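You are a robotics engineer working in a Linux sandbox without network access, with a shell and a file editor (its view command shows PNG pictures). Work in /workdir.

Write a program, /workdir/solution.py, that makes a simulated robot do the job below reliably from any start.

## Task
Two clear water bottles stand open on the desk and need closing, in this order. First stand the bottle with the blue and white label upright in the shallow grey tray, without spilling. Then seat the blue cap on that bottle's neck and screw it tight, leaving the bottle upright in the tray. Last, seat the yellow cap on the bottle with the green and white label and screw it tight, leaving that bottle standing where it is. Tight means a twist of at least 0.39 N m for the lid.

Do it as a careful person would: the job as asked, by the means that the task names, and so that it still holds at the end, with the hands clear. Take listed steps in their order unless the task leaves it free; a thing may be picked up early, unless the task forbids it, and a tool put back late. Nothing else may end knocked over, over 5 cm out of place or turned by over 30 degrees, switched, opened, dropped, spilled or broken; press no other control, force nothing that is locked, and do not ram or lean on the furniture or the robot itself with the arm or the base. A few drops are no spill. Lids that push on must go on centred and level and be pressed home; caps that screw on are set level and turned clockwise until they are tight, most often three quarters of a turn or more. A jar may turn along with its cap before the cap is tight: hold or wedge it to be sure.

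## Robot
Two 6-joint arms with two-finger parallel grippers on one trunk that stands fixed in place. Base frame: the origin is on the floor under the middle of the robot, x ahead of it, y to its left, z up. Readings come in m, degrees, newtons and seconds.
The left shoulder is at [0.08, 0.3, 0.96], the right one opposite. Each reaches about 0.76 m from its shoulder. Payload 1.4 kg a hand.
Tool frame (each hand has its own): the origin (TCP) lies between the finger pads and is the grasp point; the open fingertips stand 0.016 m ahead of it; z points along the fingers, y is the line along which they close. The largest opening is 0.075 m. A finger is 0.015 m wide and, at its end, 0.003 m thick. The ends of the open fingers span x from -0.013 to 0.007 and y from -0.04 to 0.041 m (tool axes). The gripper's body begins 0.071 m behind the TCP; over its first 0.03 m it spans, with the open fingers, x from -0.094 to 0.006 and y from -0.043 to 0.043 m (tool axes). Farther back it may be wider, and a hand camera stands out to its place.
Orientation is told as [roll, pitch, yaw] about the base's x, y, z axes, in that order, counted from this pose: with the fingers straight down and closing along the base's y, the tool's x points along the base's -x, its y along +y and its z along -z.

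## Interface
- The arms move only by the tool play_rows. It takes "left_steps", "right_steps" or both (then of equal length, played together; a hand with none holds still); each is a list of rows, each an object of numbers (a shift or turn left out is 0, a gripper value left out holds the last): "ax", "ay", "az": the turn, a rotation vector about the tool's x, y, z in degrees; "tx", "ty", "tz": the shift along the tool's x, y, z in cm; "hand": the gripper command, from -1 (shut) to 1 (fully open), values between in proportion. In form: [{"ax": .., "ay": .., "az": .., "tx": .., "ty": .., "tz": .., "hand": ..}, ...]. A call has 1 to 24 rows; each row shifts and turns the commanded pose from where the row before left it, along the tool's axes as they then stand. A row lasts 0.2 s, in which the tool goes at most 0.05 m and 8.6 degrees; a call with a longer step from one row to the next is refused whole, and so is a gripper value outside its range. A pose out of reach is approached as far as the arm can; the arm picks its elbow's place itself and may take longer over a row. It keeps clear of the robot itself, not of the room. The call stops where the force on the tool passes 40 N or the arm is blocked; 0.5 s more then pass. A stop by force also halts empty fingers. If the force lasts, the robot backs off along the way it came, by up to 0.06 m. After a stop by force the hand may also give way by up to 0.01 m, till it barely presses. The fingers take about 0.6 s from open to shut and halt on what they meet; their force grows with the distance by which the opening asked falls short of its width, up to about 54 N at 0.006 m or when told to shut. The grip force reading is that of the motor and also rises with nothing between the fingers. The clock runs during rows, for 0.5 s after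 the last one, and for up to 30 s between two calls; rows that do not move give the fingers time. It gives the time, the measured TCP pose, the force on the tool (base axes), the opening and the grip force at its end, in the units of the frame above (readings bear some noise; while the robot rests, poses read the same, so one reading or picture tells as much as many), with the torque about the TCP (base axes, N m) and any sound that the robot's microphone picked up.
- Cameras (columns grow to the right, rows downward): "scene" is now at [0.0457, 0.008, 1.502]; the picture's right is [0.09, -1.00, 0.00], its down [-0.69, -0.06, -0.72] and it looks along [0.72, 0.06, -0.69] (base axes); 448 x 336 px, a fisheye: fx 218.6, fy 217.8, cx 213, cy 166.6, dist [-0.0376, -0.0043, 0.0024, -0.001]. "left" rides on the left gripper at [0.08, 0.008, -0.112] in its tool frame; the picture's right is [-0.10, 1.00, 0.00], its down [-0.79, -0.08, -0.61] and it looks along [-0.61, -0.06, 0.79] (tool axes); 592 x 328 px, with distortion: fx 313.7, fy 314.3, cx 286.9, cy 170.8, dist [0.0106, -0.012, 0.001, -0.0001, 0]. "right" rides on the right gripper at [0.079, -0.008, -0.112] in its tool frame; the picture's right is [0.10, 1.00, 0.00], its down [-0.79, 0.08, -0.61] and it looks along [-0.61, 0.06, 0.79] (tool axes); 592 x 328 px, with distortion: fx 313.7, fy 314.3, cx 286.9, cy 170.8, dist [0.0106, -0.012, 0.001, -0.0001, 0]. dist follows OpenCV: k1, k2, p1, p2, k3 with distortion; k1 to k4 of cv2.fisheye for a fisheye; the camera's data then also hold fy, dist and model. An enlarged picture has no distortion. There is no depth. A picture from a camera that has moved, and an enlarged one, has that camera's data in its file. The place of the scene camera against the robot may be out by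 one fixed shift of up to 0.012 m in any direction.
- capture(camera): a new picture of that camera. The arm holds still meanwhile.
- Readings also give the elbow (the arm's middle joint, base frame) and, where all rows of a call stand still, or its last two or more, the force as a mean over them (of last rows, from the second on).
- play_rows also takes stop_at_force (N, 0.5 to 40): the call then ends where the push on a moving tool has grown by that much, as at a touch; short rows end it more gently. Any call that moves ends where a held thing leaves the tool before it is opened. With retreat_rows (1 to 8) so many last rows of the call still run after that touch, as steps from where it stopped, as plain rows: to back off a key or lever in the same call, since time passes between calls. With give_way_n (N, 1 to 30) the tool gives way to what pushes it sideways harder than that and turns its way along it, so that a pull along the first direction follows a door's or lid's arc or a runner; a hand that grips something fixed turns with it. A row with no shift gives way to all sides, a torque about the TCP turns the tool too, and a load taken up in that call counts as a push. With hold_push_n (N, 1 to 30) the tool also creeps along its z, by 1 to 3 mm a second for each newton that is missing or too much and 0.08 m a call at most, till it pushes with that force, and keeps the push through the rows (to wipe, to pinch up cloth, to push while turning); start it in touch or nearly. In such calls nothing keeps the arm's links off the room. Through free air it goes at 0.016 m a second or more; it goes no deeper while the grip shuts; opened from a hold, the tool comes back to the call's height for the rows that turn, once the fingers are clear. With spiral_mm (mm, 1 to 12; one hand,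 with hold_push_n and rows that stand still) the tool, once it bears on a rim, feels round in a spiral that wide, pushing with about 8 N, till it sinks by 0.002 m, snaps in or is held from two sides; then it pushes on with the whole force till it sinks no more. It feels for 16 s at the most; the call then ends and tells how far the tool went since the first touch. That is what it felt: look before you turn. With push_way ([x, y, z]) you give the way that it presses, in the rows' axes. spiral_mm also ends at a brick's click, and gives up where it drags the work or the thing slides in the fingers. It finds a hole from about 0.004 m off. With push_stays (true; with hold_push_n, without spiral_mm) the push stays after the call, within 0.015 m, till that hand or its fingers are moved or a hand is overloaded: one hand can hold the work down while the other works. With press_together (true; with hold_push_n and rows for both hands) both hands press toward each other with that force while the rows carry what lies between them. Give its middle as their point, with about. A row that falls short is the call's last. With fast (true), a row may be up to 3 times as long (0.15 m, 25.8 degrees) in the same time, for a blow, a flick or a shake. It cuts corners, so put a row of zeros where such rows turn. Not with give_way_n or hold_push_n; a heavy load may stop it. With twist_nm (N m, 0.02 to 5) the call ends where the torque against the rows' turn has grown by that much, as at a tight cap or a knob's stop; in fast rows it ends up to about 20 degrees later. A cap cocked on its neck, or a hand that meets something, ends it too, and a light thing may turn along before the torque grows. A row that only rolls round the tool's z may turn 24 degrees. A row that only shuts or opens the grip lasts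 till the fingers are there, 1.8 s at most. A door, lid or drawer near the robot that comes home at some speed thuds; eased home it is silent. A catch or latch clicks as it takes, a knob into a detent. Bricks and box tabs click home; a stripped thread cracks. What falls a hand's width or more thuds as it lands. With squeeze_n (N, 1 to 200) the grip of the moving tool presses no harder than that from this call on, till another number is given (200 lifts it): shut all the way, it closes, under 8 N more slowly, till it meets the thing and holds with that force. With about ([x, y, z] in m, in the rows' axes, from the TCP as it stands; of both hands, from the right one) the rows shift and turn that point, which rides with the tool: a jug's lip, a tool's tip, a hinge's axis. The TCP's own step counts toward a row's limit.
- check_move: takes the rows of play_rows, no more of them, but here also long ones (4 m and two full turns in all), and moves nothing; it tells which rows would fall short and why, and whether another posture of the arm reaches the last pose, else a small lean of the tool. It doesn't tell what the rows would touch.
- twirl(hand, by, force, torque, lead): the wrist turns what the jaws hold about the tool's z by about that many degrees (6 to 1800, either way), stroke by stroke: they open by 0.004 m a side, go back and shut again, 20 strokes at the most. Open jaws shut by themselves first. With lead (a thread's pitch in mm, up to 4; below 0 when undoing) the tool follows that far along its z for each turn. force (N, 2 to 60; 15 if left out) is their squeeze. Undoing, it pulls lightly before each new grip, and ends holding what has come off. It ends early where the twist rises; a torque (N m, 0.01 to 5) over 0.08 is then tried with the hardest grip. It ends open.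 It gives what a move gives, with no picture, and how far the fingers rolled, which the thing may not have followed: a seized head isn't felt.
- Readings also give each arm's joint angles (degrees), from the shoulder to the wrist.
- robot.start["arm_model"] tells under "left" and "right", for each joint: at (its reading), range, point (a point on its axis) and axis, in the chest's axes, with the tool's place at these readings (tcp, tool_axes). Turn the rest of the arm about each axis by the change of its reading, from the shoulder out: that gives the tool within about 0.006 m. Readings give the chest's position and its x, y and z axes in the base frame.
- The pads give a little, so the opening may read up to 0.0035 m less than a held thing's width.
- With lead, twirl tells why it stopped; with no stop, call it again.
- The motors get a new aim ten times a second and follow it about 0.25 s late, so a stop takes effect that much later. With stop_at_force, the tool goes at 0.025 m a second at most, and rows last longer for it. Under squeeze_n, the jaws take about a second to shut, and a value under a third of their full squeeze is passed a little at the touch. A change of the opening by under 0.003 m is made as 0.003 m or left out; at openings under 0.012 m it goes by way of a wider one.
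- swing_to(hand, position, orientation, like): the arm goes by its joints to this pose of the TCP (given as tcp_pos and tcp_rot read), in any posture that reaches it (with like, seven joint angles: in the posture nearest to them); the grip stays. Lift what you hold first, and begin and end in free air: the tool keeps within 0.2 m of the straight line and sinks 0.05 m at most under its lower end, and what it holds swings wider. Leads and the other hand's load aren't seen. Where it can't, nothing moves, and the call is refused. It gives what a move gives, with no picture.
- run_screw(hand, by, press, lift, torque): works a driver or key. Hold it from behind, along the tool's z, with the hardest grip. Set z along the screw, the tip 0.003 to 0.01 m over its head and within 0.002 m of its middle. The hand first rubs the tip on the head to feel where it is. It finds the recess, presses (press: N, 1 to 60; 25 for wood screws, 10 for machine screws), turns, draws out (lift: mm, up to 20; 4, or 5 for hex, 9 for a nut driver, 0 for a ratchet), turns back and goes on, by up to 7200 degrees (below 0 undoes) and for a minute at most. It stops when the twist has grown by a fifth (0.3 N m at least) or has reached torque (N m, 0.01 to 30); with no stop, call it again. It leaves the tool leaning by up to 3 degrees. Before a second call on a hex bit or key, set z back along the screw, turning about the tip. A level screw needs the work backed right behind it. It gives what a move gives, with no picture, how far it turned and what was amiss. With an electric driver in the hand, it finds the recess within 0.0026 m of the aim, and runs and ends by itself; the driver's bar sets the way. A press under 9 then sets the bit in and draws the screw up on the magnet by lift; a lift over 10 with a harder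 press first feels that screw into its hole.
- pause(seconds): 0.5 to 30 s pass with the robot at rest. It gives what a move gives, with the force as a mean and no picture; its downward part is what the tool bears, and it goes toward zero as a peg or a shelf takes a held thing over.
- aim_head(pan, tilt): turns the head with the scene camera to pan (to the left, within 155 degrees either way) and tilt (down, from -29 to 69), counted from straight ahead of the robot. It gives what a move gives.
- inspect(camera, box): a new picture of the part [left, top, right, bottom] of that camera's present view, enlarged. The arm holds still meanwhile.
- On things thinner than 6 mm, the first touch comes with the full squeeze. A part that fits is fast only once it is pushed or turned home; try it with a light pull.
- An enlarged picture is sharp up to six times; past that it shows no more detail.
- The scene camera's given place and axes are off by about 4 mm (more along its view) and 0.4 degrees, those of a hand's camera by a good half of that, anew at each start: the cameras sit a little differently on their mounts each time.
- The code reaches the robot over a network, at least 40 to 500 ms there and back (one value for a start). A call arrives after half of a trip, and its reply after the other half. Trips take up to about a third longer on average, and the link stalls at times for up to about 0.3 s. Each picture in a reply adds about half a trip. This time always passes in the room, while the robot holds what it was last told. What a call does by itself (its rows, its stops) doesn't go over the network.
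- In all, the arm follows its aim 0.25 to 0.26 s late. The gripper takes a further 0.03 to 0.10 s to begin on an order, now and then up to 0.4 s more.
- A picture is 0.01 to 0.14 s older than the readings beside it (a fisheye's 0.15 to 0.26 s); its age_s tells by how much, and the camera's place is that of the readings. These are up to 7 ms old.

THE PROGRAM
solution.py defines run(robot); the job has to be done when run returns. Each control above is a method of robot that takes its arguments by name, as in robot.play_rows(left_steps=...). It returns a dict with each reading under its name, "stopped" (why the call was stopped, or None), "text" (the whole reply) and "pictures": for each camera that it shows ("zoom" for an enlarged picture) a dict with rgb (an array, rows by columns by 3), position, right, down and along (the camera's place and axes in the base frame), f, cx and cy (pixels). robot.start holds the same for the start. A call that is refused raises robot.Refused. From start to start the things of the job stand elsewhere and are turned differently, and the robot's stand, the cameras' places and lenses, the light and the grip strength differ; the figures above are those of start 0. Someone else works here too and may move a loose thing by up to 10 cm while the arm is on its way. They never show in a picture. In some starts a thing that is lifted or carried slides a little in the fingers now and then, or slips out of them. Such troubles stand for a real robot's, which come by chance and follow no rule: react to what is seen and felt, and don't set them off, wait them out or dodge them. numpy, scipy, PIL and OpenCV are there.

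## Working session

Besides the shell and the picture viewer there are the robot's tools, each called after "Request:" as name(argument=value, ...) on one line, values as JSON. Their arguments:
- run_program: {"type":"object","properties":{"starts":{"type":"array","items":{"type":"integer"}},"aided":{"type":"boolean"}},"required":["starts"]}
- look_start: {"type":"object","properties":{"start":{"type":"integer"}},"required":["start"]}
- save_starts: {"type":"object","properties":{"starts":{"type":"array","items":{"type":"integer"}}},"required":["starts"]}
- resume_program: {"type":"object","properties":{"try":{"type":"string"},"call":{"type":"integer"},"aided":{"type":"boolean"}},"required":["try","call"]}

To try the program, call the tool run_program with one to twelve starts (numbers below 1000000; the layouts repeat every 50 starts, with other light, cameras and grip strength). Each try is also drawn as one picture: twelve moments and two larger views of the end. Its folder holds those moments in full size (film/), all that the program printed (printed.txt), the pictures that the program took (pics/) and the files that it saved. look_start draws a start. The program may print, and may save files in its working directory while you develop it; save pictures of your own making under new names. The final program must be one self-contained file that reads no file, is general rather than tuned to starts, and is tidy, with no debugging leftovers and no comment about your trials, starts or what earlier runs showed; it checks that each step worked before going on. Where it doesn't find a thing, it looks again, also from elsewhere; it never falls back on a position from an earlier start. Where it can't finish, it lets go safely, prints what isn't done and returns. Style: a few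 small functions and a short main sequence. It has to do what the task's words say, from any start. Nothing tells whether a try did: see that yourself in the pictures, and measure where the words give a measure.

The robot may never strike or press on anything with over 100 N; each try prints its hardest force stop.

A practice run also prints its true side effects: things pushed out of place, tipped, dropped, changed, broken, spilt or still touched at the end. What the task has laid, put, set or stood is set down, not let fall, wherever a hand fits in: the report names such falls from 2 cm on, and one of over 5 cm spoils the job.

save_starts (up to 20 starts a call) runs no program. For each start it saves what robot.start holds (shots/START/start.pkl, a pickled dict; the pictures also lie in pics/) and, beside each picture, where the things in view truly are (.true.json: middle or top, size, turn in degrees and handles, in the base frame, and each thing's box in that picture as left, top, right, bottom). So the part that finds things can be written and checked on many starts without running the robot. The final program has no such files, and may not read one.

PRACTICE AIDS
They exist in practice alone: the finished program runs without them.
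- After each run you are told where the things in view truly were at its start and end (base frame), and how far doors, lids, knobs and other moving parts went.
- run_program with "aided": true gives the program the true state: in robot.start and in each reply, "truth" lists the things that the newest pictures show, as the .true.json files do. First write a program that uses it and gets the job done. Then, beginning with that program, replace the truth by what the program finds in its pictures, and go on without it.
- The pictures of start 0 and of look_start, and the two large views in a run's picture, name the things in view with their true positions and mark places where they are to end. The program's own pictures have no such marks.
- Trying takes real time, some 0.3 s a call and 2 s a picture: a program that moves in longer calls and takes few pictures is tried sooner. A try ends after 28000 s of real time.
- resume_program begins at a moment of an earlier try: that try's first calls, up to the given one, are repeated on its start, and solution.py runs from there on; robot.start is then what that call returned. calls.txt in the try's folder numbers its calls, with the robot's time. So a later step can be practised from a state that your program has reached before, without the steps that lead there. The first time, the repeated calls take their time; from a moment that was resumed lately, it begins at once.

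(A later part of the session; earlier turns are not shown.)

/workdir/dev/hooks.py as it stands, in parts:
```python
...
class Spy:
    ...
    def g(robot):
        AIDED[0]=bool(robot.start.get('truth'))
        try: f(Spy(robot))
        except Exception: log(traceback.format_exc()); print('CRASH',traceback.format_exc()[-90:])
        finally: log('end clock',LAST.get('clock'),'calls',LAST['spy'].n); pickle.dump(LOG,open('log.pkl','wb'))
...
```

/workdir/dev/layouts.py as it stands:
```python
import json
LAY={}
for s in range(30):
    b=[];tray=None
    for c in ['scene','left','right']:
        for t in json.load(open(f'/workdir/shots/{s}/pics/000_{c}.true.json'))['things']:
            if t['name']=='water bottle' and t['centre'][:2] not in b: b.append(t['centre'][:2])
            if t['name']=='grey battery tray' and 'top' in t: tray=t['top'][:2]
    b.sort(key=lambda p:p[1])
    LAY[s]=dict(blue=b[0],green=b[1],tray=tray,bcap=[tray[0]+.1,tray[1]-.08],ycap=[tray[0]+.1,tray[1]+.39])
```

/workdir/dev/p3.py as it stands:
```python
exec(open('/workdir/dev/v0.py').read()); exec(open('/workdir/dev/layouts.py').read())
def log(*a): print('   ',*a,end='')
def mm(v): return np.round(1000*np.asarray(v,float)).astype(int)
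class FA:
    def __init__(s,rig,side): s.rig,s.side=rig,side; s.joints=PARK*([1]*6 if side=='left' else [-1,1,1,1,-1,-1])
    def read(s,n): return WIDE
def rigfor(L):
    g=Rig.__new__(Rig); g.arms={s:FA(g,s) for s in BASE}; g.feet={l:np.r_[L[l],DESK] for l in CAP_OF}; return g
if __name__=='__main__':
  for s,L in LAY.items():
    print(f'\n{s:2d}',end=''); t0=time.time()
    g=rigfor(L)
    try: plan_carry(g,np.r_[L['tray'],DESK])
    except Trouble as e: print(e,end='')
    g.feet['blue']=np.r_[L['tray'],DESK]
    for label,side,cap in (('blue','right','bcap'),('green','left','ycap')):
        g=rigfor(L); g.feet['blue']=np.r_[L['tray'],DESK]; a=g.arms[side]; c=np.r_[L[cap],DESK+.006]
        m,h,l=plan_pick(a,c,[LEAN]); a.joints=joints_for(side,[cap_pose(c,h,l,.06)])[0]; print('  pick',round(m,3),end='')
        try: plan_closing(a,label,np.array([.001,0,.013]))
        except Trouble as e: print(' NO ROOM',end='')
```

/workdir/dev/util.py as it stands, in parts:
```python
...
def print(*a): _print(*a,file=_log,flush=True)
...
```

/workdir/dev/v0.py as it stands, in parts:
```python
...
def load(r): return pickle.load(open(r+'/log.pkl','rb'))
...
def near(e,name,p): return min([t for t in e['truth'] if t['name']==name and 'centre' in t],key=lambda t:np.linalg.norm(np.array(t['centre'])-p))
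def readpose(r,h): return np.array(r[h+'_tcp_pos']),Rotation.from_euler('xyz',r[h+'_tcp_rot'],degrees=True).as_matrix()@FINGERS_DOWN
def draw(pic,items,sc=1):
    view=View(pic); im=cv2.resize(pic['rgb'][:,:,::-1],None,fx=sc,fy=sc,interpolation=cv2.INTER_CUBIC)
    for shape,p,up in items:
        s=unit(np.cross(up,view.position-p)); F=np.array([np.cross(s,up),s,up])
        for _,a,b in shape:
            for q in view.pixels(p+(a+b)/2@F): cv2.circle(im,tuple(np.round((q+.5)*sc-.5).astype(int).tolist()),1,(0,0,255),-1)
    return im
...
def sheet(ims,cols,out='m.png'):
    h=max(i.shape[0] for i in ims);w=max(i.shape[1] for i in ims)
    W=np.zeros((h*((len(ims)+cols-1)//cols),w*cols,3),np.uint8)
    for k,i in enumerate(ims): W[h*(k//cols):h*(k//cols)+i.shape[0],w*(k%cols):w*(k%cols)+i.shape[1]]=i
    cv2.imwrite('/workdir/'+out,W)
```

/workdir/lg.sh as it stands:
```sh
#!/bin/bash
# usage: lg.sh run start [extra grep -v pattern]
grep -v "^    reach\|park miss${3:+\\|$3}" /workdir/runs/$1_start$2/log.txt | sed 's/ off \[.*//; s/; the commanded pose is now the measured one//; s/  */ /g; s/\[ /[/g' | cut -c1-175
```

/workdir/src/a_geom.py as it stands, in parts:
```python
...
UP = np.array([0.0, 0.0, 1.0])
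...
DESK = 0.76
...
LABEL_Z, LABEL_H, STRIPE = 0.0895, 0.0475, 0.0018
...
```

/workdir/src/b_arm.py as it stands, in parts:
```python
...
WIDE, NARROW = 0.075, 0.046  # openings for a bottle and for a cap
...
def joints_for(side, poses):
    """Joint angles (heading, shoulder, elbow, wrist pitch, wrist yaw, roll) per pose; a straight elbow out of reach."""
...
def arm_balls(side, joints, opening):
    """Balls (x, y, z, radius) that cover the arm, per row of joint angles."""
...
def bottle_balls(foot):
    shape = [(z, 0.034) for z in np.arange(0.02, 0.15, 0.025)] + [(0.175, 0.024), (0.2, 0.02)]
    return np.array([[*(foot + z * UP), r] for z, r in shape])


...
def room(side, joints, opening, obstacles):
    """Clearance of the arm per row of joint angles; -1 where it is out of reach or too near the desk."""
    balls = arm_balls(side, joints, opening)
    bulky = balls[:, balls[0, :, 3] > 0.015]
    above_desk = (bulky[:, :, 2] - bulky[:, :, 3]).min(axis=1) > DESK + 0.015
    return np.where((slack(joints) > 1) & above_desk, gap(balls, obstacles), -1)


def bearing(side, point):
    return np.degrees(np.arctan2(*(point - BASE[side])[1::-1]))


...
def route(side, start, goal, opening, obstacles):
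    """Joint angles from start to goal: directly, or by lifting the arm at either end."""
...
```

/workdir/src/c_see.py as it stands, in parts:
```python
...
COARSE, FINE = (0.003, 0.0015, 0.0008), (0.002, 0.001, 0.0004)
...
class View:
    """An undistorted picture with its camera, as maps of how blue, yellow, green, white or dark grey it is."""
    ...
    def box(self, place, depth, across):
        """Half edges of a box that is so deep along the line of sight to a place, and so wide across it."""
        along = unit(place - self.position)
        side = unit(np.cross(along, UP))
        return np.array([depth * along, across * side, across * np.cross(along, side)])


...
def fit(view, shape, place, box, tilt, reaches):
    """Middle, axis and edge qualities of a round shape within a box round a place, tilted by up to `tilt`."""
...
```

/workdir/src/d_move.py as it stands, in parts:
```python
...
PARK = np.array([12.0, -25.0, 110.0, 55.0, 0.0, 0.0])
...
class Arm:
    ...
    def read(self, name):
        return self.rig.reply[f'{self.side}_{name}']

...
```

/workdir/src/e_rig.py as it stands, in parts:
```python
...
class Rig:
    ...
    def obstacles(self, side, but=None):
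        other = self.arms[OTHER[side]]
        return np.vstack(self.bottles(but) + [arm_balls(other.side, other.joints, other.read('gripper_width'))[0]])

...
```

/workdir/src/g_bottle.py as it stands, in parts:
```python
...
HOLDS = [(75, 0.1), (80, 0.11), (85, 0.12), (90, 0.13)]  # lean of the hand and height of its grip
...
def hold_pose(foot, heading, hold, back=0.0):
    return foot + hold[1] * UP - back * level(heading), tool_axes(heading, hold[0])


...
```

```bash
cd /workdir && ./lg.sh 025 18 "find\|see" | head -32; echo; ./lg.sh 025 5 "find\|see" | head -30; echo;  ./lg.sh 025 1 "find\|see bottle\|see ring\|slide" | sed -n '10,75p'
```

```text
 placed [160.7 227.8 0. ]
 PEEK bottle-tray [163. 229. 100.] tilt 0 [0.76, 0.973]
carry plan 0.0476 right 0.0 (75, 0.1) [0. -0. 0.]
 width 0.0614 miss [0.1 -0.6 -1. ]
 PEEK bottle-tray [164. 227. 120.] tilt 1 [0.779, 0.993]
 slide -0.5 0.11 miss [-0.1 -0. 0.9] 0.0614
TROUBLE the blue bottle slid in the fingers
 placed [141.9 214.7 0. ]
 PEEK bottle-tray [144. 216. 100.] tilt 0 [0.76, 0.973]
carry plan 0.0476 right 0.0 (75, 0.1) [0. 0. 0.]
 width 0.0616 miss [1.3 -1.7 -0.5]
 PEEK bottle-tray [145. 214. 120.] tilt 1 [0.779, 0.994]
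 slide -1.0 0.09 miss [-0.2 -0.2 0.9] 0.0616
TROUBLE the blue bottle slid in the fingers
 placed [123.9 202.2 0. ]
 PEEK bottle-tray [126. 203. 100.] tilt 0 [0.76, 0.973]
carry plan 0.0476 right 0.0 (75, 0.1) [0. 0. 0.]
 width 0.0616 miss [0.6 -1.4 -1.1]
 PEEK bottle-tray [126. 203. 122.] tilt 1 [0.781, 0.995]
 slide 1.5 0.14 miss [0.4 -2.2 -1.3] 0.0616
 slide 1.5 0.13 miss [0.2 -2.6 0.3] 0.0616
 slide 1.5 0.12 miss [1.1 -1.6 1.1] 0.0616
TROUBLE the blue bottle slid in the fingers
 placed [75.5 138.9 0. ]
 PEEK bottle-tray [77. 139. 100.] tilt 0 [0.76, 0.973]
carry plan 0.0476 right 0.0 (75, 0.1) [0. 0. 0.]
 width 0.063 miss [0.8 -1.8 -1.1]
 PEEK bottle-tray [79. 138. 125.] tilt 0 [0.785, 0.998]
 slide -0.5 0.11 miss [-1. -2.1 -4. ] 0.063
TROUBLE the blue bottle slid in the fingers
 placed [53.1 123.5 0. ]
 PEEK bottle-tray [54. 124. 100.] tilt 0 [0.76, 0.973]

 placed [88.1 195.4 0. ]
 PEEK bottle-tray [89. 195. 100.] tilt 0 [0.76, 0.973]
carry plan 0.022 right 60.00000000000001 (75, 0.1) [0. 0. 0.]
 width 0.0636 miss [1.7 0.1 2.8]
 PEEK bottle-tray [89. 195. 122.] tilt 1 [0.781, 0.995]
 slide -8.5 0.05 miss [1. 0.3 3.1] 0.0636
TROUBLE the blue bottle slid in the fingers
 placed [73.1 169.7 0. ]
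 PEEK bottle-tray [74. 169. 100.] tilt 0 [0.76, 0.973]
carry plan 0.0259 right 65.0 (75, 0.1) [0. 0. 0.]
 width 0.0636 miss [0.8 0.2 -0. ]
 PEEK bottle-tray [74. 171. 124.] tilt 0 [0.784, 0.997]
 slide -6.5 0.06 miss [0.9 -1.9 -1.4] 0.0636
TROUBLE the blue bottle slid in the fingers
 placed [64.6 157.1 0. ]
 PEEK bottle-tray [66. 156. 100.] tilt 0 [0.76, 0.973]
carry plan 0.0351 right 65.0 (75, 0.1) [0. 0. 0.]
 width 0.0636 miss [1.1 -0.2 0.4]
 PEEK bottle-tray [67. 157. 124.] tilt 1 [0.783, 0.997]
 slide 0.0 0.11 miss [0.1 -0.9 -0.9] 0.0636
TROUBLE the blue bottle slid in the fingers
 placed [55.7 138.5 0. ]
 PEEK bottle-tray [57. 138. 100.] tilt 0 [0.76, 0.973]
carry plan 0.045 right 59.99999999999999 (75, 0.1) [0. 0. 0.]
 width 0.0614 miss [-0.1 0.1 -0.2]
 PEEK bottle-tray [58. 138. 124.] tilt 1 [0.783, 0.997]
 slide 0.5 0.14 miss [0.5 -0.2 -2.1] 0.0614
 slide 4.5 0.1 miss [0.6 0.5 -1.2] 0.0614
TROUBLE the blue bottle slid in the fingers
 placed [33.6 99.4 0. ]

 PEEK bottle-tray [3. -3. 104.] tilt 0 [0.764, 0.977]
 placed [2.6 -1.9 0. ]
 PEEK bottle-tray [3. -3. 104.] tilt 0 [0.764, 0.977]
pick plan right 0.0251 90 35
 see cap [76] [-0.8 0.1 -5.4] [-1.4 1.7] [0.54 0.79 0.41] tool [2.6 0.2 78.1]
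 see cap [79] [1.5 -0.2 2.5] [-1. 0.9] [0.59 0.76 0.4 ] tool [-0.6 -2.3 34. ]
 touch [-0.8 -0.3 -2.8]
 see cap [86] [1. -0.2 -1. ] [0.4 -0. ] [0.48 0.7 0.16] tool [2.1 -0.2 12.9]
close plan 0.04 0 10 (85, 0.12)
 width 0.0615 miss [-0.3 0. -1.4]
 see cap [110] [-0.8 1.2 0.7] [-0. -0.8] [0.68 0.71 0.3 ] tool [1.5 1.3 12.5]
 see cap [116] [-0.1 0.1 0.1] [0.4 0.1] [0.78 0.72 0.29] tool [1.4 1.4 12.4]
 landed 979.1 [-2. -1.7 -8. ]
 gap [129] left/down [-1.5 20.1] cap [-0. -0. -0.1] [-3.1 -1.2] [0.76 0.69 0.26] [0.72 0.76 0.61] z 979.5 miss [-1.9 -1.7 -11.2]
 PEEK sweep [129] bottle [435. -162. 870.] tilt 0 yaw 32.0 | cap along/left/rise [0. -1.4 18. ] tilt 3 rel 187.0
 landed 979.9 [-3. -2.3 -6.7]
 gap [140] left/down [-1.3 20.9] cap [0.1 -0.1 -0. ] [-1.8 -0.3] [0.79 0.72 0.24] [0.71 0.77 0.62] z 979.9 miss [-3.8 -2.1 -9.6]
 PEEK sweep [140] bottle [436. -161. 870.] tilt 0 yaw 32.0 | cap along/left/rise [0.7 -0.7 18. ] tilt 2 rel 188.0
 landed 973.6 [-3.6 -1.6 -7.6]
 gap [151] left/down [-0.5 13.6] cap [0. -0.2 -0.3] [-1.7 0.1] [0.75 0.7 0.28] [0.72 0.75 0.59] z 974.0 miss [-6.3 -0.6 -10.9]
 PEEK sweep [151] bottle [437. -160. 871.] tilt 1 yaw 32.0 | cap along/left/rise [0. -1.4 11. ] tilt 2 rel 186.0
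 PEEK seated [153] bottle [437. -159. 871.] tilt 1 yaw 32.0 | cap along/left/rise [0. -2.8 11. ] tilt 1 rel 186.0 | l miss [-3.2 -1.9 -1.3] | r miss [-6.5 -1. -14.6]
 stroke 50 False 0.0306
 PEEK turned [155] bottle [437. -159. 871.] tilt 1 yaw 32.0 | cap along/left/rise [0. -2.8 11. ] tilt 1 rel 136.0 | l miss [-3.3 -2.4 -1.2] | r miss [-4.2 0. -17.9]
 gap [156] left/down [-0.2 13.2] cap [0. -0. 0.1] [-2.1 -2.5] [0.87 0.51 0.38] [0.74 0.78 0.57] z 975.2 miss [-4.2 0. -17.9]
 [157] play_rows right hand out of reach, approached as far as the arm can: row 1 (row 1: the arm can't take that pose from this posture; short by 0.0 m and 4.0 degrees)
 see cap [159] [0.2 -0.5 0.6] [-2.2 1. ] [0.84 0.64 0.54] tool [-2.6 -1.8 5. ]
 stroke 49 False 0.0304
 PEEK turned [167] bottle [438. -159. 871.] tilt 1 yaw 32.0 | cap along/left/rise [0. -1.4 10. ] tilt 1 rel 87.0 | l miss [-3.5 -2.6 -1.3] | r miss [1.2 -3.7 3.2]
 gap [168] left/down [0.3 12.8] cap [0.1 1.8 0.1] [-1.8 -0.5] [0.89 0.51 0.39] [0.71 0.79 0.41] z 975.6 miss [1.2 -3.7 3.2]
 see cap [171] [0.1 1.8 -1.3] [-2.3 0.7] [0.84 0.68 0.49] tool [-5. 0.1 6.5]
 stroke 50 False 0.0304
 PEEK turned [179] bottle [438. -159. 871.] tilt 1 yaw 32.0 | cap along/left/rise [0.7 -0.7 9. ] tilt 1 rel 37.0 | l miss [-3.6 -2.8 -1.4] | r miss [0.7 -5.9 3.2]
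 gap [180] left/down [-0.2 12.3] cap [0.2 1.4 0.4] [-2.4 0.6] [0.87 0.5 0.4 ] [0.71 0.8 0.53] z 974.6 miss [0.7 -5.9 3.2]
 see cap [183] [-0.3 0.7 -0.9] [-2.3 0.5] [0.84 0.66 0.55] tool [-5.2 0.3 5.7]
 stroke 49 False 0.0303
 PEEK turned [191] bottle [437. -159. 871.] tilt 1 yaw 32.0 | cap along/left/rise [0.7 -0.7 9. ] tilt 1 rel 349.0 | l miss [-3.2 -2.5 -1.2] | r miss [1.3 -4.8 3.3]
 gap [192] left/down [0. 11.7] cap [0.2 1.6 0.4] [-2.5 0.3] [0.87 0.46 0.4 ] [0.72 0.8 0.49] z 973.8 miss [1.3 -4.8 3.3]
 see cap [195] [0.5 1.3 -1.1] [-3.3 0.1] [0.81 0.66 0.57] tool [-5.6 -0.6 7. ]
 stroke 49 False 0.0304
 PEEK turned [203] bottle [438. -159. 871.] tilt 1 yaw 32.0 | cap along/left/rise [0.7 0.7 8. ] tilt 1 rel 300.0 | l miss [-3.6 -2.8 -1.3] | r miss [0.3 -5.8 3.2]
 gap [204] left/down [1.7 6.5] cap [-1.8 1.7 -5.7] [1.9 -0.9] [0.81 0.35 0.36] [0.07 0.21 0.12] z 972.8 miss [0.3 -5.8 3.2]
TROUBLE the blue cap is not over the neck
close plan 0.0397 20 30 (90, 0.13)
 width 0.0622 miss [-1.5 0.1 0.1]
 see cap [232] [1.7 1.5 -4.1] [-4.4 1.5] [0.63 0.85 0.62] tool [1. -2.7 76.7]
 see cap [235] [0.3 0.3 3.1] [-1.2 0.3] [0.74 0.87 0.7 ] tool [-2.3 1.1 35.2]
 touch [-1.2 -0.8 -0.2]
 see cap [242] [0.4 0.3 1.1] [-0.2 0.1] [0.74 0.69 0.35] tool [-0.4 0.6 9. ]
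 PEEK seated [244] bottle [437. -159. 870.] tilt 0 yaw 32.0 | cap along/left/rise [0. 0. 9.] tilt 0 rel 299.0 | l miss [-2. 0.3 0.1] | r miss [-1.8 -0.6 -0.4]
 [245] play_rows stopped in row 8 (right hand): the torque grew by the amount asked
 stroke 25 True 0.0306
 PEEK turned [246] bottle [437. -161. 871.] tilt 1 yaw 29.0 | cap along/left/rise [1.8 0.8 8. ] tilt 1 rel 278.0 | l miss [0. -0. -0.] | r miss [0. 0. -0.]
 gap [247] left/down [2.6 6.5] cap [-1.8 -1.3 -6. ] [5.4 6.3] [0.65 0.26 0.32] [0.01 0.04 0.02] z 981.7 miss [0. 0. -0.]
TROUBLE the blue cap is not over the neck
close plan 0.0397 0 10 (85, 0.12)
 width 0.0629 miss [-0.8 -0.8 -0.4]
 see cap [278] [0. 1.4 -0.7] [-5.2 0. ] [0.65 0.84 0.62] tool [0.8 1.8 71.8]
 see cap [280] [0.2 0.9 2.8] [-1.2 0.8] [0.8 0.84 0.68] tool [-0.8 0.6 36. ]
 touch [-0.8 -0.6 -1.9]
 see cap [286] [-0. 0.4 0.7] [0.6 0.8] [0.83 0.76 0.5 ] tool [0.7 0.5 10.8]
 PEEK seated [288] bottle [434. -162. 871.] tilt 1 yaw 22.0 | cap along/left/rise [-0.7 0.7 8. ] tilt 1 rel 278.0 | l miss [-1.1 -0.6 -0.3] | r miss [-1. -0.5 -1.7]
 [289] play_rows stopped in row 3 (right hand): the torque grew by the amount asked
 stroke 2 True 0.0303
 PEEK turned [290] bottle [433. -165. 871.] tilt 1 yaw 20.0 | cap along/left/rise [-0. 2.8 8. ] tilt 1 rel 278.0 | l miss [-0. 0. 0.] | r miss [0. 0. 0.]
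 gap [291] left/down [-0.2 6.5] cap [-1.9 -1.2 -5.4] [4.3 7.8] [0.74 0.24 0.36] [0. -0.36 0.4 ] z 978.6 miss [0. 0. 0.]
```

```bash
cd /workdir && ./lg.sh 025 7 "find\|see ring\|slide\|PEEK turned\|stroke 49\|stroke 50\|see cap" | sed -n '12,200p' | cut -c1-150; python3 - <<'E'
exec(open('/workdir/dev/v0.py').read())
L=load('runs/025_start1')
for e in L:
    if e['n'] in (151,156,159,168): print(e['n'],e['read']['right_joint angles'])
E
```

```text
 PEEK bottle-tray [5. -2. 104.] tilt 0 [0.764, 0.977]
 placed [4.4 -1.3 0. ]
 PEEK bottle-tray [5. -2. 104.] tilt 0 [0.764, 0.977]
pick plan right 0.0276 85 35
 touch [-0.5 0. -2.5]
close plan 0.033 0 0 (80, 0.11)
 see bottle [94] [-4. -1.9 7.6] [-2.6 -1. ] [0.65 0.8 0.37 0.24 0.23] tool [-7.5 -4.3 99.5]
 see bottle [96] [-0.7 -1.4 1.4] [-0. 0.3] [0.67 0.82 0.39 0.16 0.23] tool [8.9 -0.6 58.7]
 width 0.0619 miss [0.8 2. -1. ]
 landed 981.8 [-1.5 -1.2 -6.7]
 gap [115] left/down [-1.6 19.9] cap [-0.1 -0.1 -0.2] [-2.2 -0.1] [0.8 0.6 0.52] [0.75 0.72 0.49] z 981.6 miss [-2.3 -2.6 -9.4]
 PEEK sweep [115] bottle [438. -110. 870.] tilt 0 yaw 61.0 | cap along/left/rise [-0.2 -1.4 18. ] tilt 3 rel 163.0
 landed 975.2 [-1.8 -1. -7.4]
 gap [126] left/down [-0.3 13.8] cap [-0. -0. -0.1] [-0.6 2.4] [0.8 0.57 0.5 ] [0.75 0.75 0.44] z 974.9 miss [-3.8 -1.7 -10. ]
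 PEEK sweep [126] bottle [440. -109. 870.] tilt 0 yaw 61.0 | cap along/left/rise [-0.8 -0.6 12. ] tilt 0 rel 165.0
 PEEK seated [128] bottle [440. -109. 870.] tilt 0 yaw 61.0 | cap along/left/rise [-0.8 -0.6 12. ] tilt 1 rel 165.0 | l miss [-2.7 0.3 -1. ] | r miss 
 gap [131] left/down [0.5 13.1] cap [0. -0.3 0. ] [0.5 1.8] [0.88 0.4 0.57] [0.78 0.76 0.61] z 977.2 miss [-6.4 7.4 -18.1]
 gap [143] left/down [0.6 12.5] cap [-0.3 0.2 -0.7] [0.4 2.6] [0.87 0.46 0.55] [0.77 0.76 0.62] z 977.8 miss [-2. 7.5 -4.9]
 gap [151] left/down [0.4 11.9] cap [0.1 0.3 0.3] [0.7 1.5] [0.86 0.44 0.43] [0.77 0.76 0.63] z 976.8 miss [-0.3 8.6 -2.8]
 gap [161] left/down [0.4 11.4] cap [-0.1 0.4 -0.1] [0.2 1.9] [0.87 0.46 0.55] [0.77 0.77 0.62] z 976.4 miss [-0.5 8.6 -3.4]
 gap [169] left/down [0.4 6.5] cap [-2.2 -0.3 -5.8] [6.7 3.9] [0.83 0.31 0.48] [0.02 -0.17 0.25] z 975.9 miss [0.7 9.3 -3.1]
TROUBLE the blue cap is not over the neck
close plan 0.033 0 0 (80, 0.11)
 see bottle [189] [-1.1 -2.5 9.4] [-4.6 1.6] [0.63 0.73 0.31 0.16 0.57] tool [-7.5 -1.5 101.4]
 see bottle [192] [-1.5 -3.3 5.4] [-0.9 1.4] [0.57 0.7 0.32 0.16 0.52] tool [4.5 -2.8 58. ]
 width 0.0619 miss [1.4 0.1 0.8]
 touch [0.3 -0.1 2.7]
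 PEEK seated [205] bottle [440. -107. 870.] tilt 0 yaw 60.0 | cap along/left/rise [0.8 0.6 9. ] tilt 0 rel 277.0 | l miss [1.1 0.1 0.8] | r miss [-0.4
 [206] play_rows stopped in row 9 (right hand): the torque grew by the amount asked
 stroke 25 True 0.0304
 gap [208] left/down [0.3 6.5] cap [-2.2 -0.6 -6.1] [3.5 7.8] [0.82 0.29 0.57] [0.05 -0.38 0.36] z 980.0 miss [-0. -0. 0.]
TROUBLE the blue cap is not over the neck
close plan 0.033 0 0 (80, 0.11)
 see bottle [228] [-2.6 -2.4 8.8] [-4.4 1.3] [0.64 0.72 0.33 0.17 0.54] tool [-6.7 -3.5 101.4]
 see bottle [230] [0.2 -3.8 5.8] [-1.2 1.6] [0.57 0.67 0.29 0.15 0.52] tool [3.1 -3.2 60. ]
 width 0.0616 miss [0.2 0.7 0.8]
 touch [2.4 -0.4 1.7]
 PEEK seated [247] bottle [440. -108. 871.] tilt 0 yaw 59.0 | cap along/left/rise [0.8 0.6 8. ] tilt 0 rel 254.0 | l miss [0.2 1.2 0.7] | r miss [0.5 
 [248] play_rows stopped in row 3 (right hand): the torque grew by the amount asked
 stroke 2 True 0.0304
 gap [250] left/down [0.5 6.5] cap [-3.3 0.9 -3.7] [1. 1.] [0.8 0.25 0.51] [0.01 0.12 0.35] z 978.3 miss [-0. 0. 0.]
TROUBLE the blue cap is not over the neck
close plan 0.033 0 0 (80, 0.11)
 see bottle [270] [-3.3 -2.6 8.8] [-4.2 1.1] [0.63 0.74 0.35 0.17 0.58] tool [-7.7 -5.3 101.7]
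 see bottle [273] [0.1 -2.9 5.1] [-1.2 1.6] [0.56 0.68 0.29 0.15 0.53] tool [5.2 -2.6 58.4]
 width 0.0616 miss [0.7 0.6 -0.7]
 touch [-0.5 -0.6 -1.1]
 PEEK seated [286] bottle [442. -109. 870.] tilt 0 yaw 57.0 | cap along/left/rise [0.8 0.6 9. ] tilt 0 rel 254.0 | l miss [0.5 0.8 -0.7] | r miss [-1.
 [287] play_rows stopped in row 3 (right hand): the torque grew by the amount asked
 stroke 2 True 0.0304
 gap [289] left/down [-0. 10.9] cap [-0.2 -0.3 -1. ] [-0.6 1.4] [0.78 0.57 0.5 ] [0.74 0.75 0.47] z 979.5 miss [-0. -0. 0.]
 [295] play_rows stopped in row 3 (right hand): the torque grew by the amount asked
 stroke 1 True 0.0304
 gap [297] left/down [0.5 6.5] cap [-1.2 -1.3 -4.4] [-0.6 -0.6] [0.77 0.24 0.57] [0.07 0.23 0.44] z 978.4 miss [0. 0. 0.]
pick plan left 0.0173 -95 -20
 touch [-4. 0.7 -2.6]
 put [-0.3 -6.1 -0.8]
pick plan left 0.04 0 35
 touch [2.2 -0.5 -0.5]
close plan 0.0422 0 5 (90, 0.13)
 see bottle [361] [18. 18.4 -7.3] [-3.3 -2.4] [0.32 0.43 0.42 0.13 0.2 ] tool [12.5 -8.6 127. ]
 see bottle [364] [-8.3 -9.1 6.8] [-1.3 -0.3] [0.3 0.31 0.39 0.02 0.19] tool [5.1 3.8 45.1]
 width 0.0588 miss [-0. -0. -1.3]
 landed 981.9 [-3.8 -0. -5.8]
 gap [384] left/down [-0.7 25.9] cap [0. -0.1 -0.1] [-2.3 0.1] [0.83 0.69 0.48] [0.76 0.63 0.37] z 982.1 miss [-4.2 -0.6 -8.9]
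 PEEK sweep [384] bottle [457. 325. 866.] tilt 0 yaw -20.0 | cap along/left/rise [10.3 -0. 19. ] tilt 2 rel 341.0
 landed 975.5 [-1.9 -1.2 -7.5]
 gap [394] left/down [0.4 12.2] cap [-0. 0.1 -0. ] [-1.1 -0. ] [0.81 0.7 0.47] [0.76 0.69 0.47] z 975.4 miss [-2.4 -1.6 -10.2]
 PEEK sweep [394] bottle [456. 325. 867.] tilt 1 yaw -20.0 | cap along/left/rise [0.1 2.2 11. ] tilt 1 rel 341.0
 PEEK seated [396] bottle [456. 325. 867.] tilt 1 yaw -20.0 | cap along/left/rise [0.1 2.2 11. ] tilt 1 rel 341.0 | l miss [-2.5 -1.6 -13.8] | r miss 
 gap [399] left/down [-0.2 12.7] cap [-0.4 -0.6 -0.3] [0.2 -0.6] [0.81 0.53 0.29] [0.78 0.74 0.64] z 972.4 miss [-7.6 -1.7 -13. ]
 gap [409] left/down [0.1 12.4] cap [0.7 2.7 -1.2] [-2.5 -0.6] [0.78 0.49 0.46] [0.8 0.73 0.54] z 972.7 miss [-1.8 -1.2 0.3]
 gap [418] left/down [-0.1 11.7] cap [1.2 2.7 0.2] [-1.9 -0.2] [0.77 0.48 0.35] [0.79 0.74 0.63] z 971.4 miss [1.1 -2.3 0.8]
 gap [427] left/down [0.1 11.3] cap [1.2 2.9 -0.2] [-3.2 -0.4] [0.77 0.49 0.48] [0.79 0.74 0.55] z 970.8 miss [-0.1 -2. 1.4]
 gap [438] left/down [-0.3 11.6] cap [-1. 3.6 -5.7] [8.1 -6.7] [0.76 0.21 0.57] [0.04 0.1 0.1 ] z 970.0 miss [0.6 -2.6 1. ]
TROUBLE the yellow cap is not over the neck
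 [446] play_rows heard: thud
TROUBLE the blue bottle is not to be seen
TROUBLE the blue bottle is not to be seen
TROUBLE the blue bottle is not to be seen
TROUBLE the blue bottle is not to be seen
Traceback (most recent call last):
 File "solution.py", line 1126, in g
 try: f(Spy(robot))
 ~^^^^^^^^^^^^
 File "solution.py", line 1093, in run
 print('not done: ' + '; '.join(name for name, _ in steps) if steps else 'all done'); peek(rig, 'end', rig.feet['green'] + RING_Z * UP)
 ~~~~~~~~^^^^^^^^^
KeyError: 'green'

end clock 863.1 calls 632
151 [16.2, 3.7, 0.0, 103.2, 37.4, 74.8, -25.6]
156 [27.1, 4.9, 0.0, 101.8, 38.8, 110.3, 24.4]
159 [16.7, 3.9, 0.0, 104.8, 35.6, 75.0, -25.6]
168 [26.3, 5.9, 0.0, 101.9, 39.0, 108.1, 25.2]
```

View /workdir/runs/025_start7/film.png

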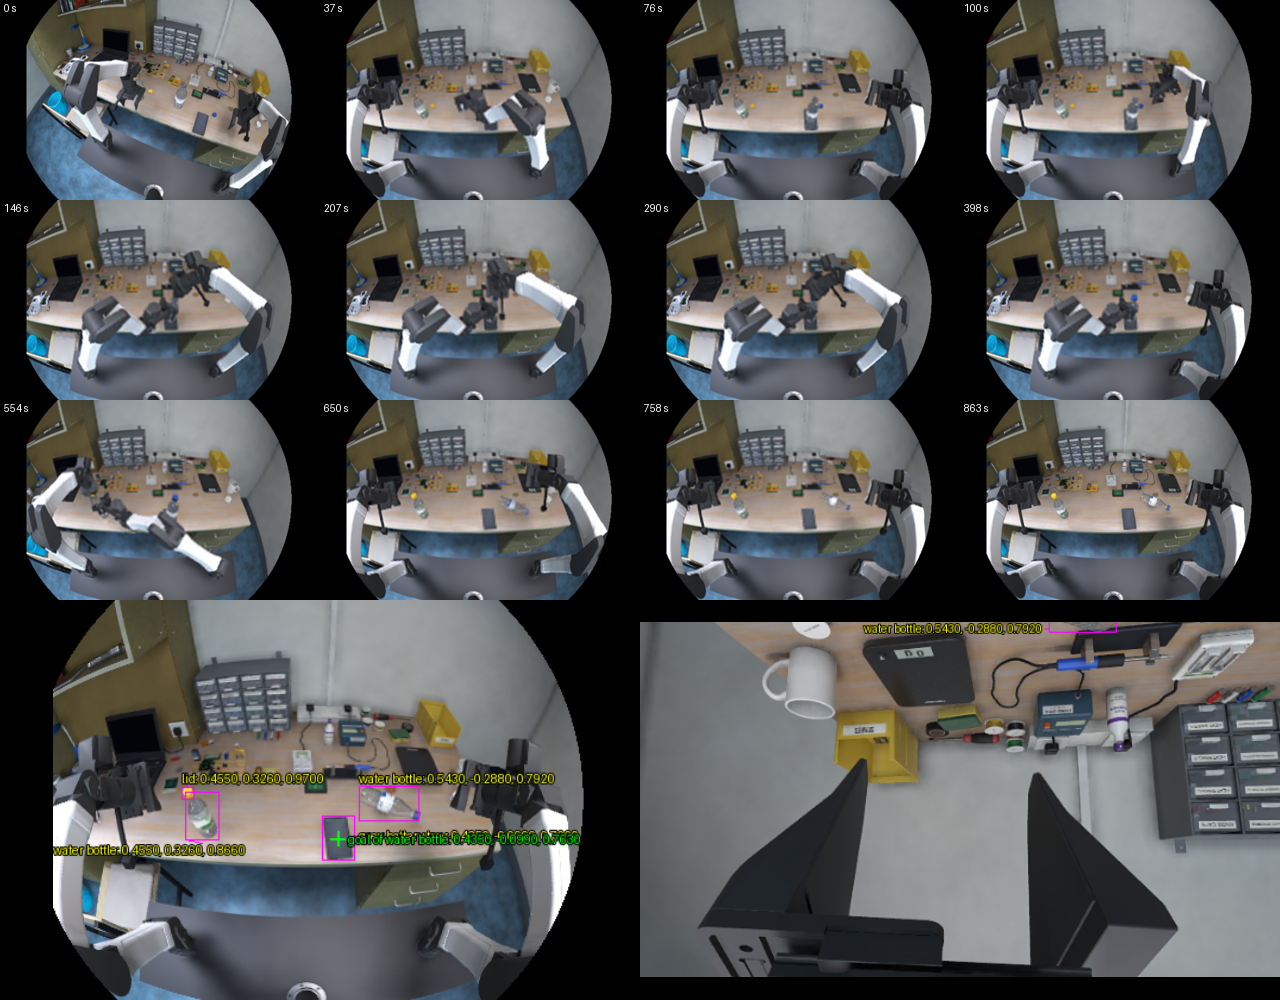

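```bash
cd /workdir && sed -n '438,450p' runs/025_start7/calls.txt; ls runs/025_start7/film; cat > dev/p6.py <<'E'
__name__='x'
exec(open('/workdir/dev/p3.py').read())
L=LAY[7]; g=rigfor(L); g.feet['blue']=np.array([.44,-.109,DESK]); foot=g.feet['green']
h=bearing('right',foot)+5; hold=HOLDS[3]
ob=bottle_balls(g.feet['blue'])
for nm,pose in (('hold',hold_pose(foot,h,hold)),('back',hold_pose(foot,h,hold,.1)),('low',hold_pose(foot,h,HOLDS[1],.1))):
    J=joints_for('right',[pose])[0]; print(nm,J.round(),room('right',J[None],WIDE,ob))
J=joints_for('right',[hold_pose(foot,h,hold,.1)])[0]
way=route('right',J,PARK*[-1,1,1,1,-1,-1],WIDE,g.obstacles('right'))
B=arm_balls('right',way,WIDE)
for j,r,b in zip(way,room('right',way,WIDE,ob),B):
    d=np.linalg.norm(b[:,None,:3]-ob[:,:3],axis=-1)-b[:,None,3]-ob[:,3]; print(j.round(),mm(r),np.unravel_index(d.argmin(),d.shape))
E
python3 dev/p6.py | sed 's/np.int64//g'
```

```text
438 633.4 s inspect
439 635.1 s play_rows
440 636.3 s play_rows
441 639.3 s play_rows
442 640.2 s swing_to
443 641.3 s play_rows
444 642.1 s play_rows
445 644.2 s play_rows
446 649.9 s play_rows
447 652.0 s play_rows
448 652.9 s swing_to
449 653.0 s inspect
450 653.3 s inspect
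00_0s.png
01_37s.png
02_76s.png
03_100s.png
04_146s.png
05_207s.png
06_290s.png
07_398s.png
08_554s.png
09_650s.png
10_758s.png
11_863s.png
hold [ 56.  72.  56. -39.   6.  -0.] [0.145]
back [ 55.  53.  98. -61.   8.  -0.] [0.1248]
low [ 55.  51.  95. -46.   8.  -1.] [0.1316]
[ 55.  53.  95. -61.   8.  -0.] 128 ((9), (5))
[ 55.  53.  92. -61.   8.  -0.] 132 ((9), (5))
[ 55.  53.  88. -61.   8.  -0.] 137 ((9), (5))
[ 55.  53.  85. -61.   8.  -0.] 142 ((8), (7))
[ 55.  53.  82. -61.   8.  -0.] 145 ((8), (7))
[ 55.  53.  78. -61.   8.  -0.] 149 ((8), (7))
[ 52.  50.  79. -57.   8.  -0.] 137 ((8), (7))
[ 50.  47.  81. -52.   7.  -0.] 125 ((9), (7))
[ 47.  44.  82. -48.   7.  -0.] 115 ((9), (7))
[ 44.  41.  83. -43.   7.  -0.] 108 ((9), (7))
[ 42.  38.  84. -39.   6.  -0.] 105 ((9), (7))
[ 39.  35.  86. -34.   6.  -0.] 106 ((9), (7))
[ 37.  32.  87. -30.   6.  -0.] 97 ((23), (7))
[ 34.  29.  88. -25.   5.  -0.] 75 ((23), (7))
[ 32.  26.  89. -21.   5.  -0.] 54 ((23), (7))
[ 29.  23.  90. -17.   5.  -0.] 39 ((23), (7))
[ 27.  20.  92. -12.   5.  -0.] 33 ((23), (7))
[24. 17. 93. -8.  4. -0.] 36 ((23), (7))
[21. 14. 94. -3.  4. -0.] 48 ((23), (7))
[19. 11. 95.  1.  4. -0.] 66 ((23), (7))
[16.  8. 97.  6.  3. -0.] 87 ((23), (7))
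[14.  5. 98. 10.  3. -0.] 109 ((23), (7))
[11.  2. 99. 15.  3. -0.] 132 ((23), (7))
[  9.  -1. 100.  19.   2.  -0.] 139 ((30), (7))
[  6.  -4. 101.  24.   2.  -0.] 144 ((30), (7))
[  3.  -7. 103.  28.   2.  -0.] 151 ((30), (7))
[  1. -10. 104.  33.   2.  -0.] 161 ((30), (7))
[ -2. -13. 105.  37.   1.  -0.] 172 ((30), (7))
[ -4. -16. 106.  42.   1.  -0.] 185 ((30), (7))
[ -7. -19. 108.  46.   1.  -0.] 199 ((30), (7))
[ -9. -22. 109.  51.   0.  -0.] 213 ((30), (7))
[-12. -25. 110.  55.   0.   0.] 228 ((30), (7))
[-12. -25. 110.  55.  -0.  -0.] 228 ((30), (7))
```

```bash
cd /workdir && cat > dev/v22.py <<'E'
exec(open('/workdir/dev/v0.py').read())
ims=[]
for a in sys.argv[1:]:
    r,lab,ns=a.split(':'); L=load('runs/'+r)
    for n in map(int,ns.split(',')):
        e=[e for e in L if e['n']==n][0]; v=View(e['pic']); p,ax=readpose(e['read'],e['cam']); b=near(e,'water bottle',p); place=np.array(b['centre'])+(LABEL_Z-.106)*UP
        shape=partial(bottle_shape,lab)
        m,up,q=fit(v,shape,place,v.box(place,.035,.035),8,COARSE); print(n,np.round(1000*(m-place),1),np.degrees(up[:2]).round(1),q.round(2))
        ims.append(draw(e['pic'],[(shape(.0008),m,up)],1.3))
sheet(ims,2)
E
python3 dev/v22.py 025_start7:green:361,364 024_start15:green:225,227
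```

```text
361 [23.  24.  -7.1] [-3.2 -2.5] [0.32 0.42 0.42 0.13 0.21]
364 [ 12.3   6.8 -11.5] [-0.8  3.3] [0.32 0.44 0.44 0.04 0.02]
225 [ 0.7 -1.7  2. ] [1.2 0. ] [0.6  0.69 0.75 0.14 0.05]
227 [2.8 0.6 2.7] [-1.6  0.5] [0.72 0.78 0.76 0.12 0.06]
```

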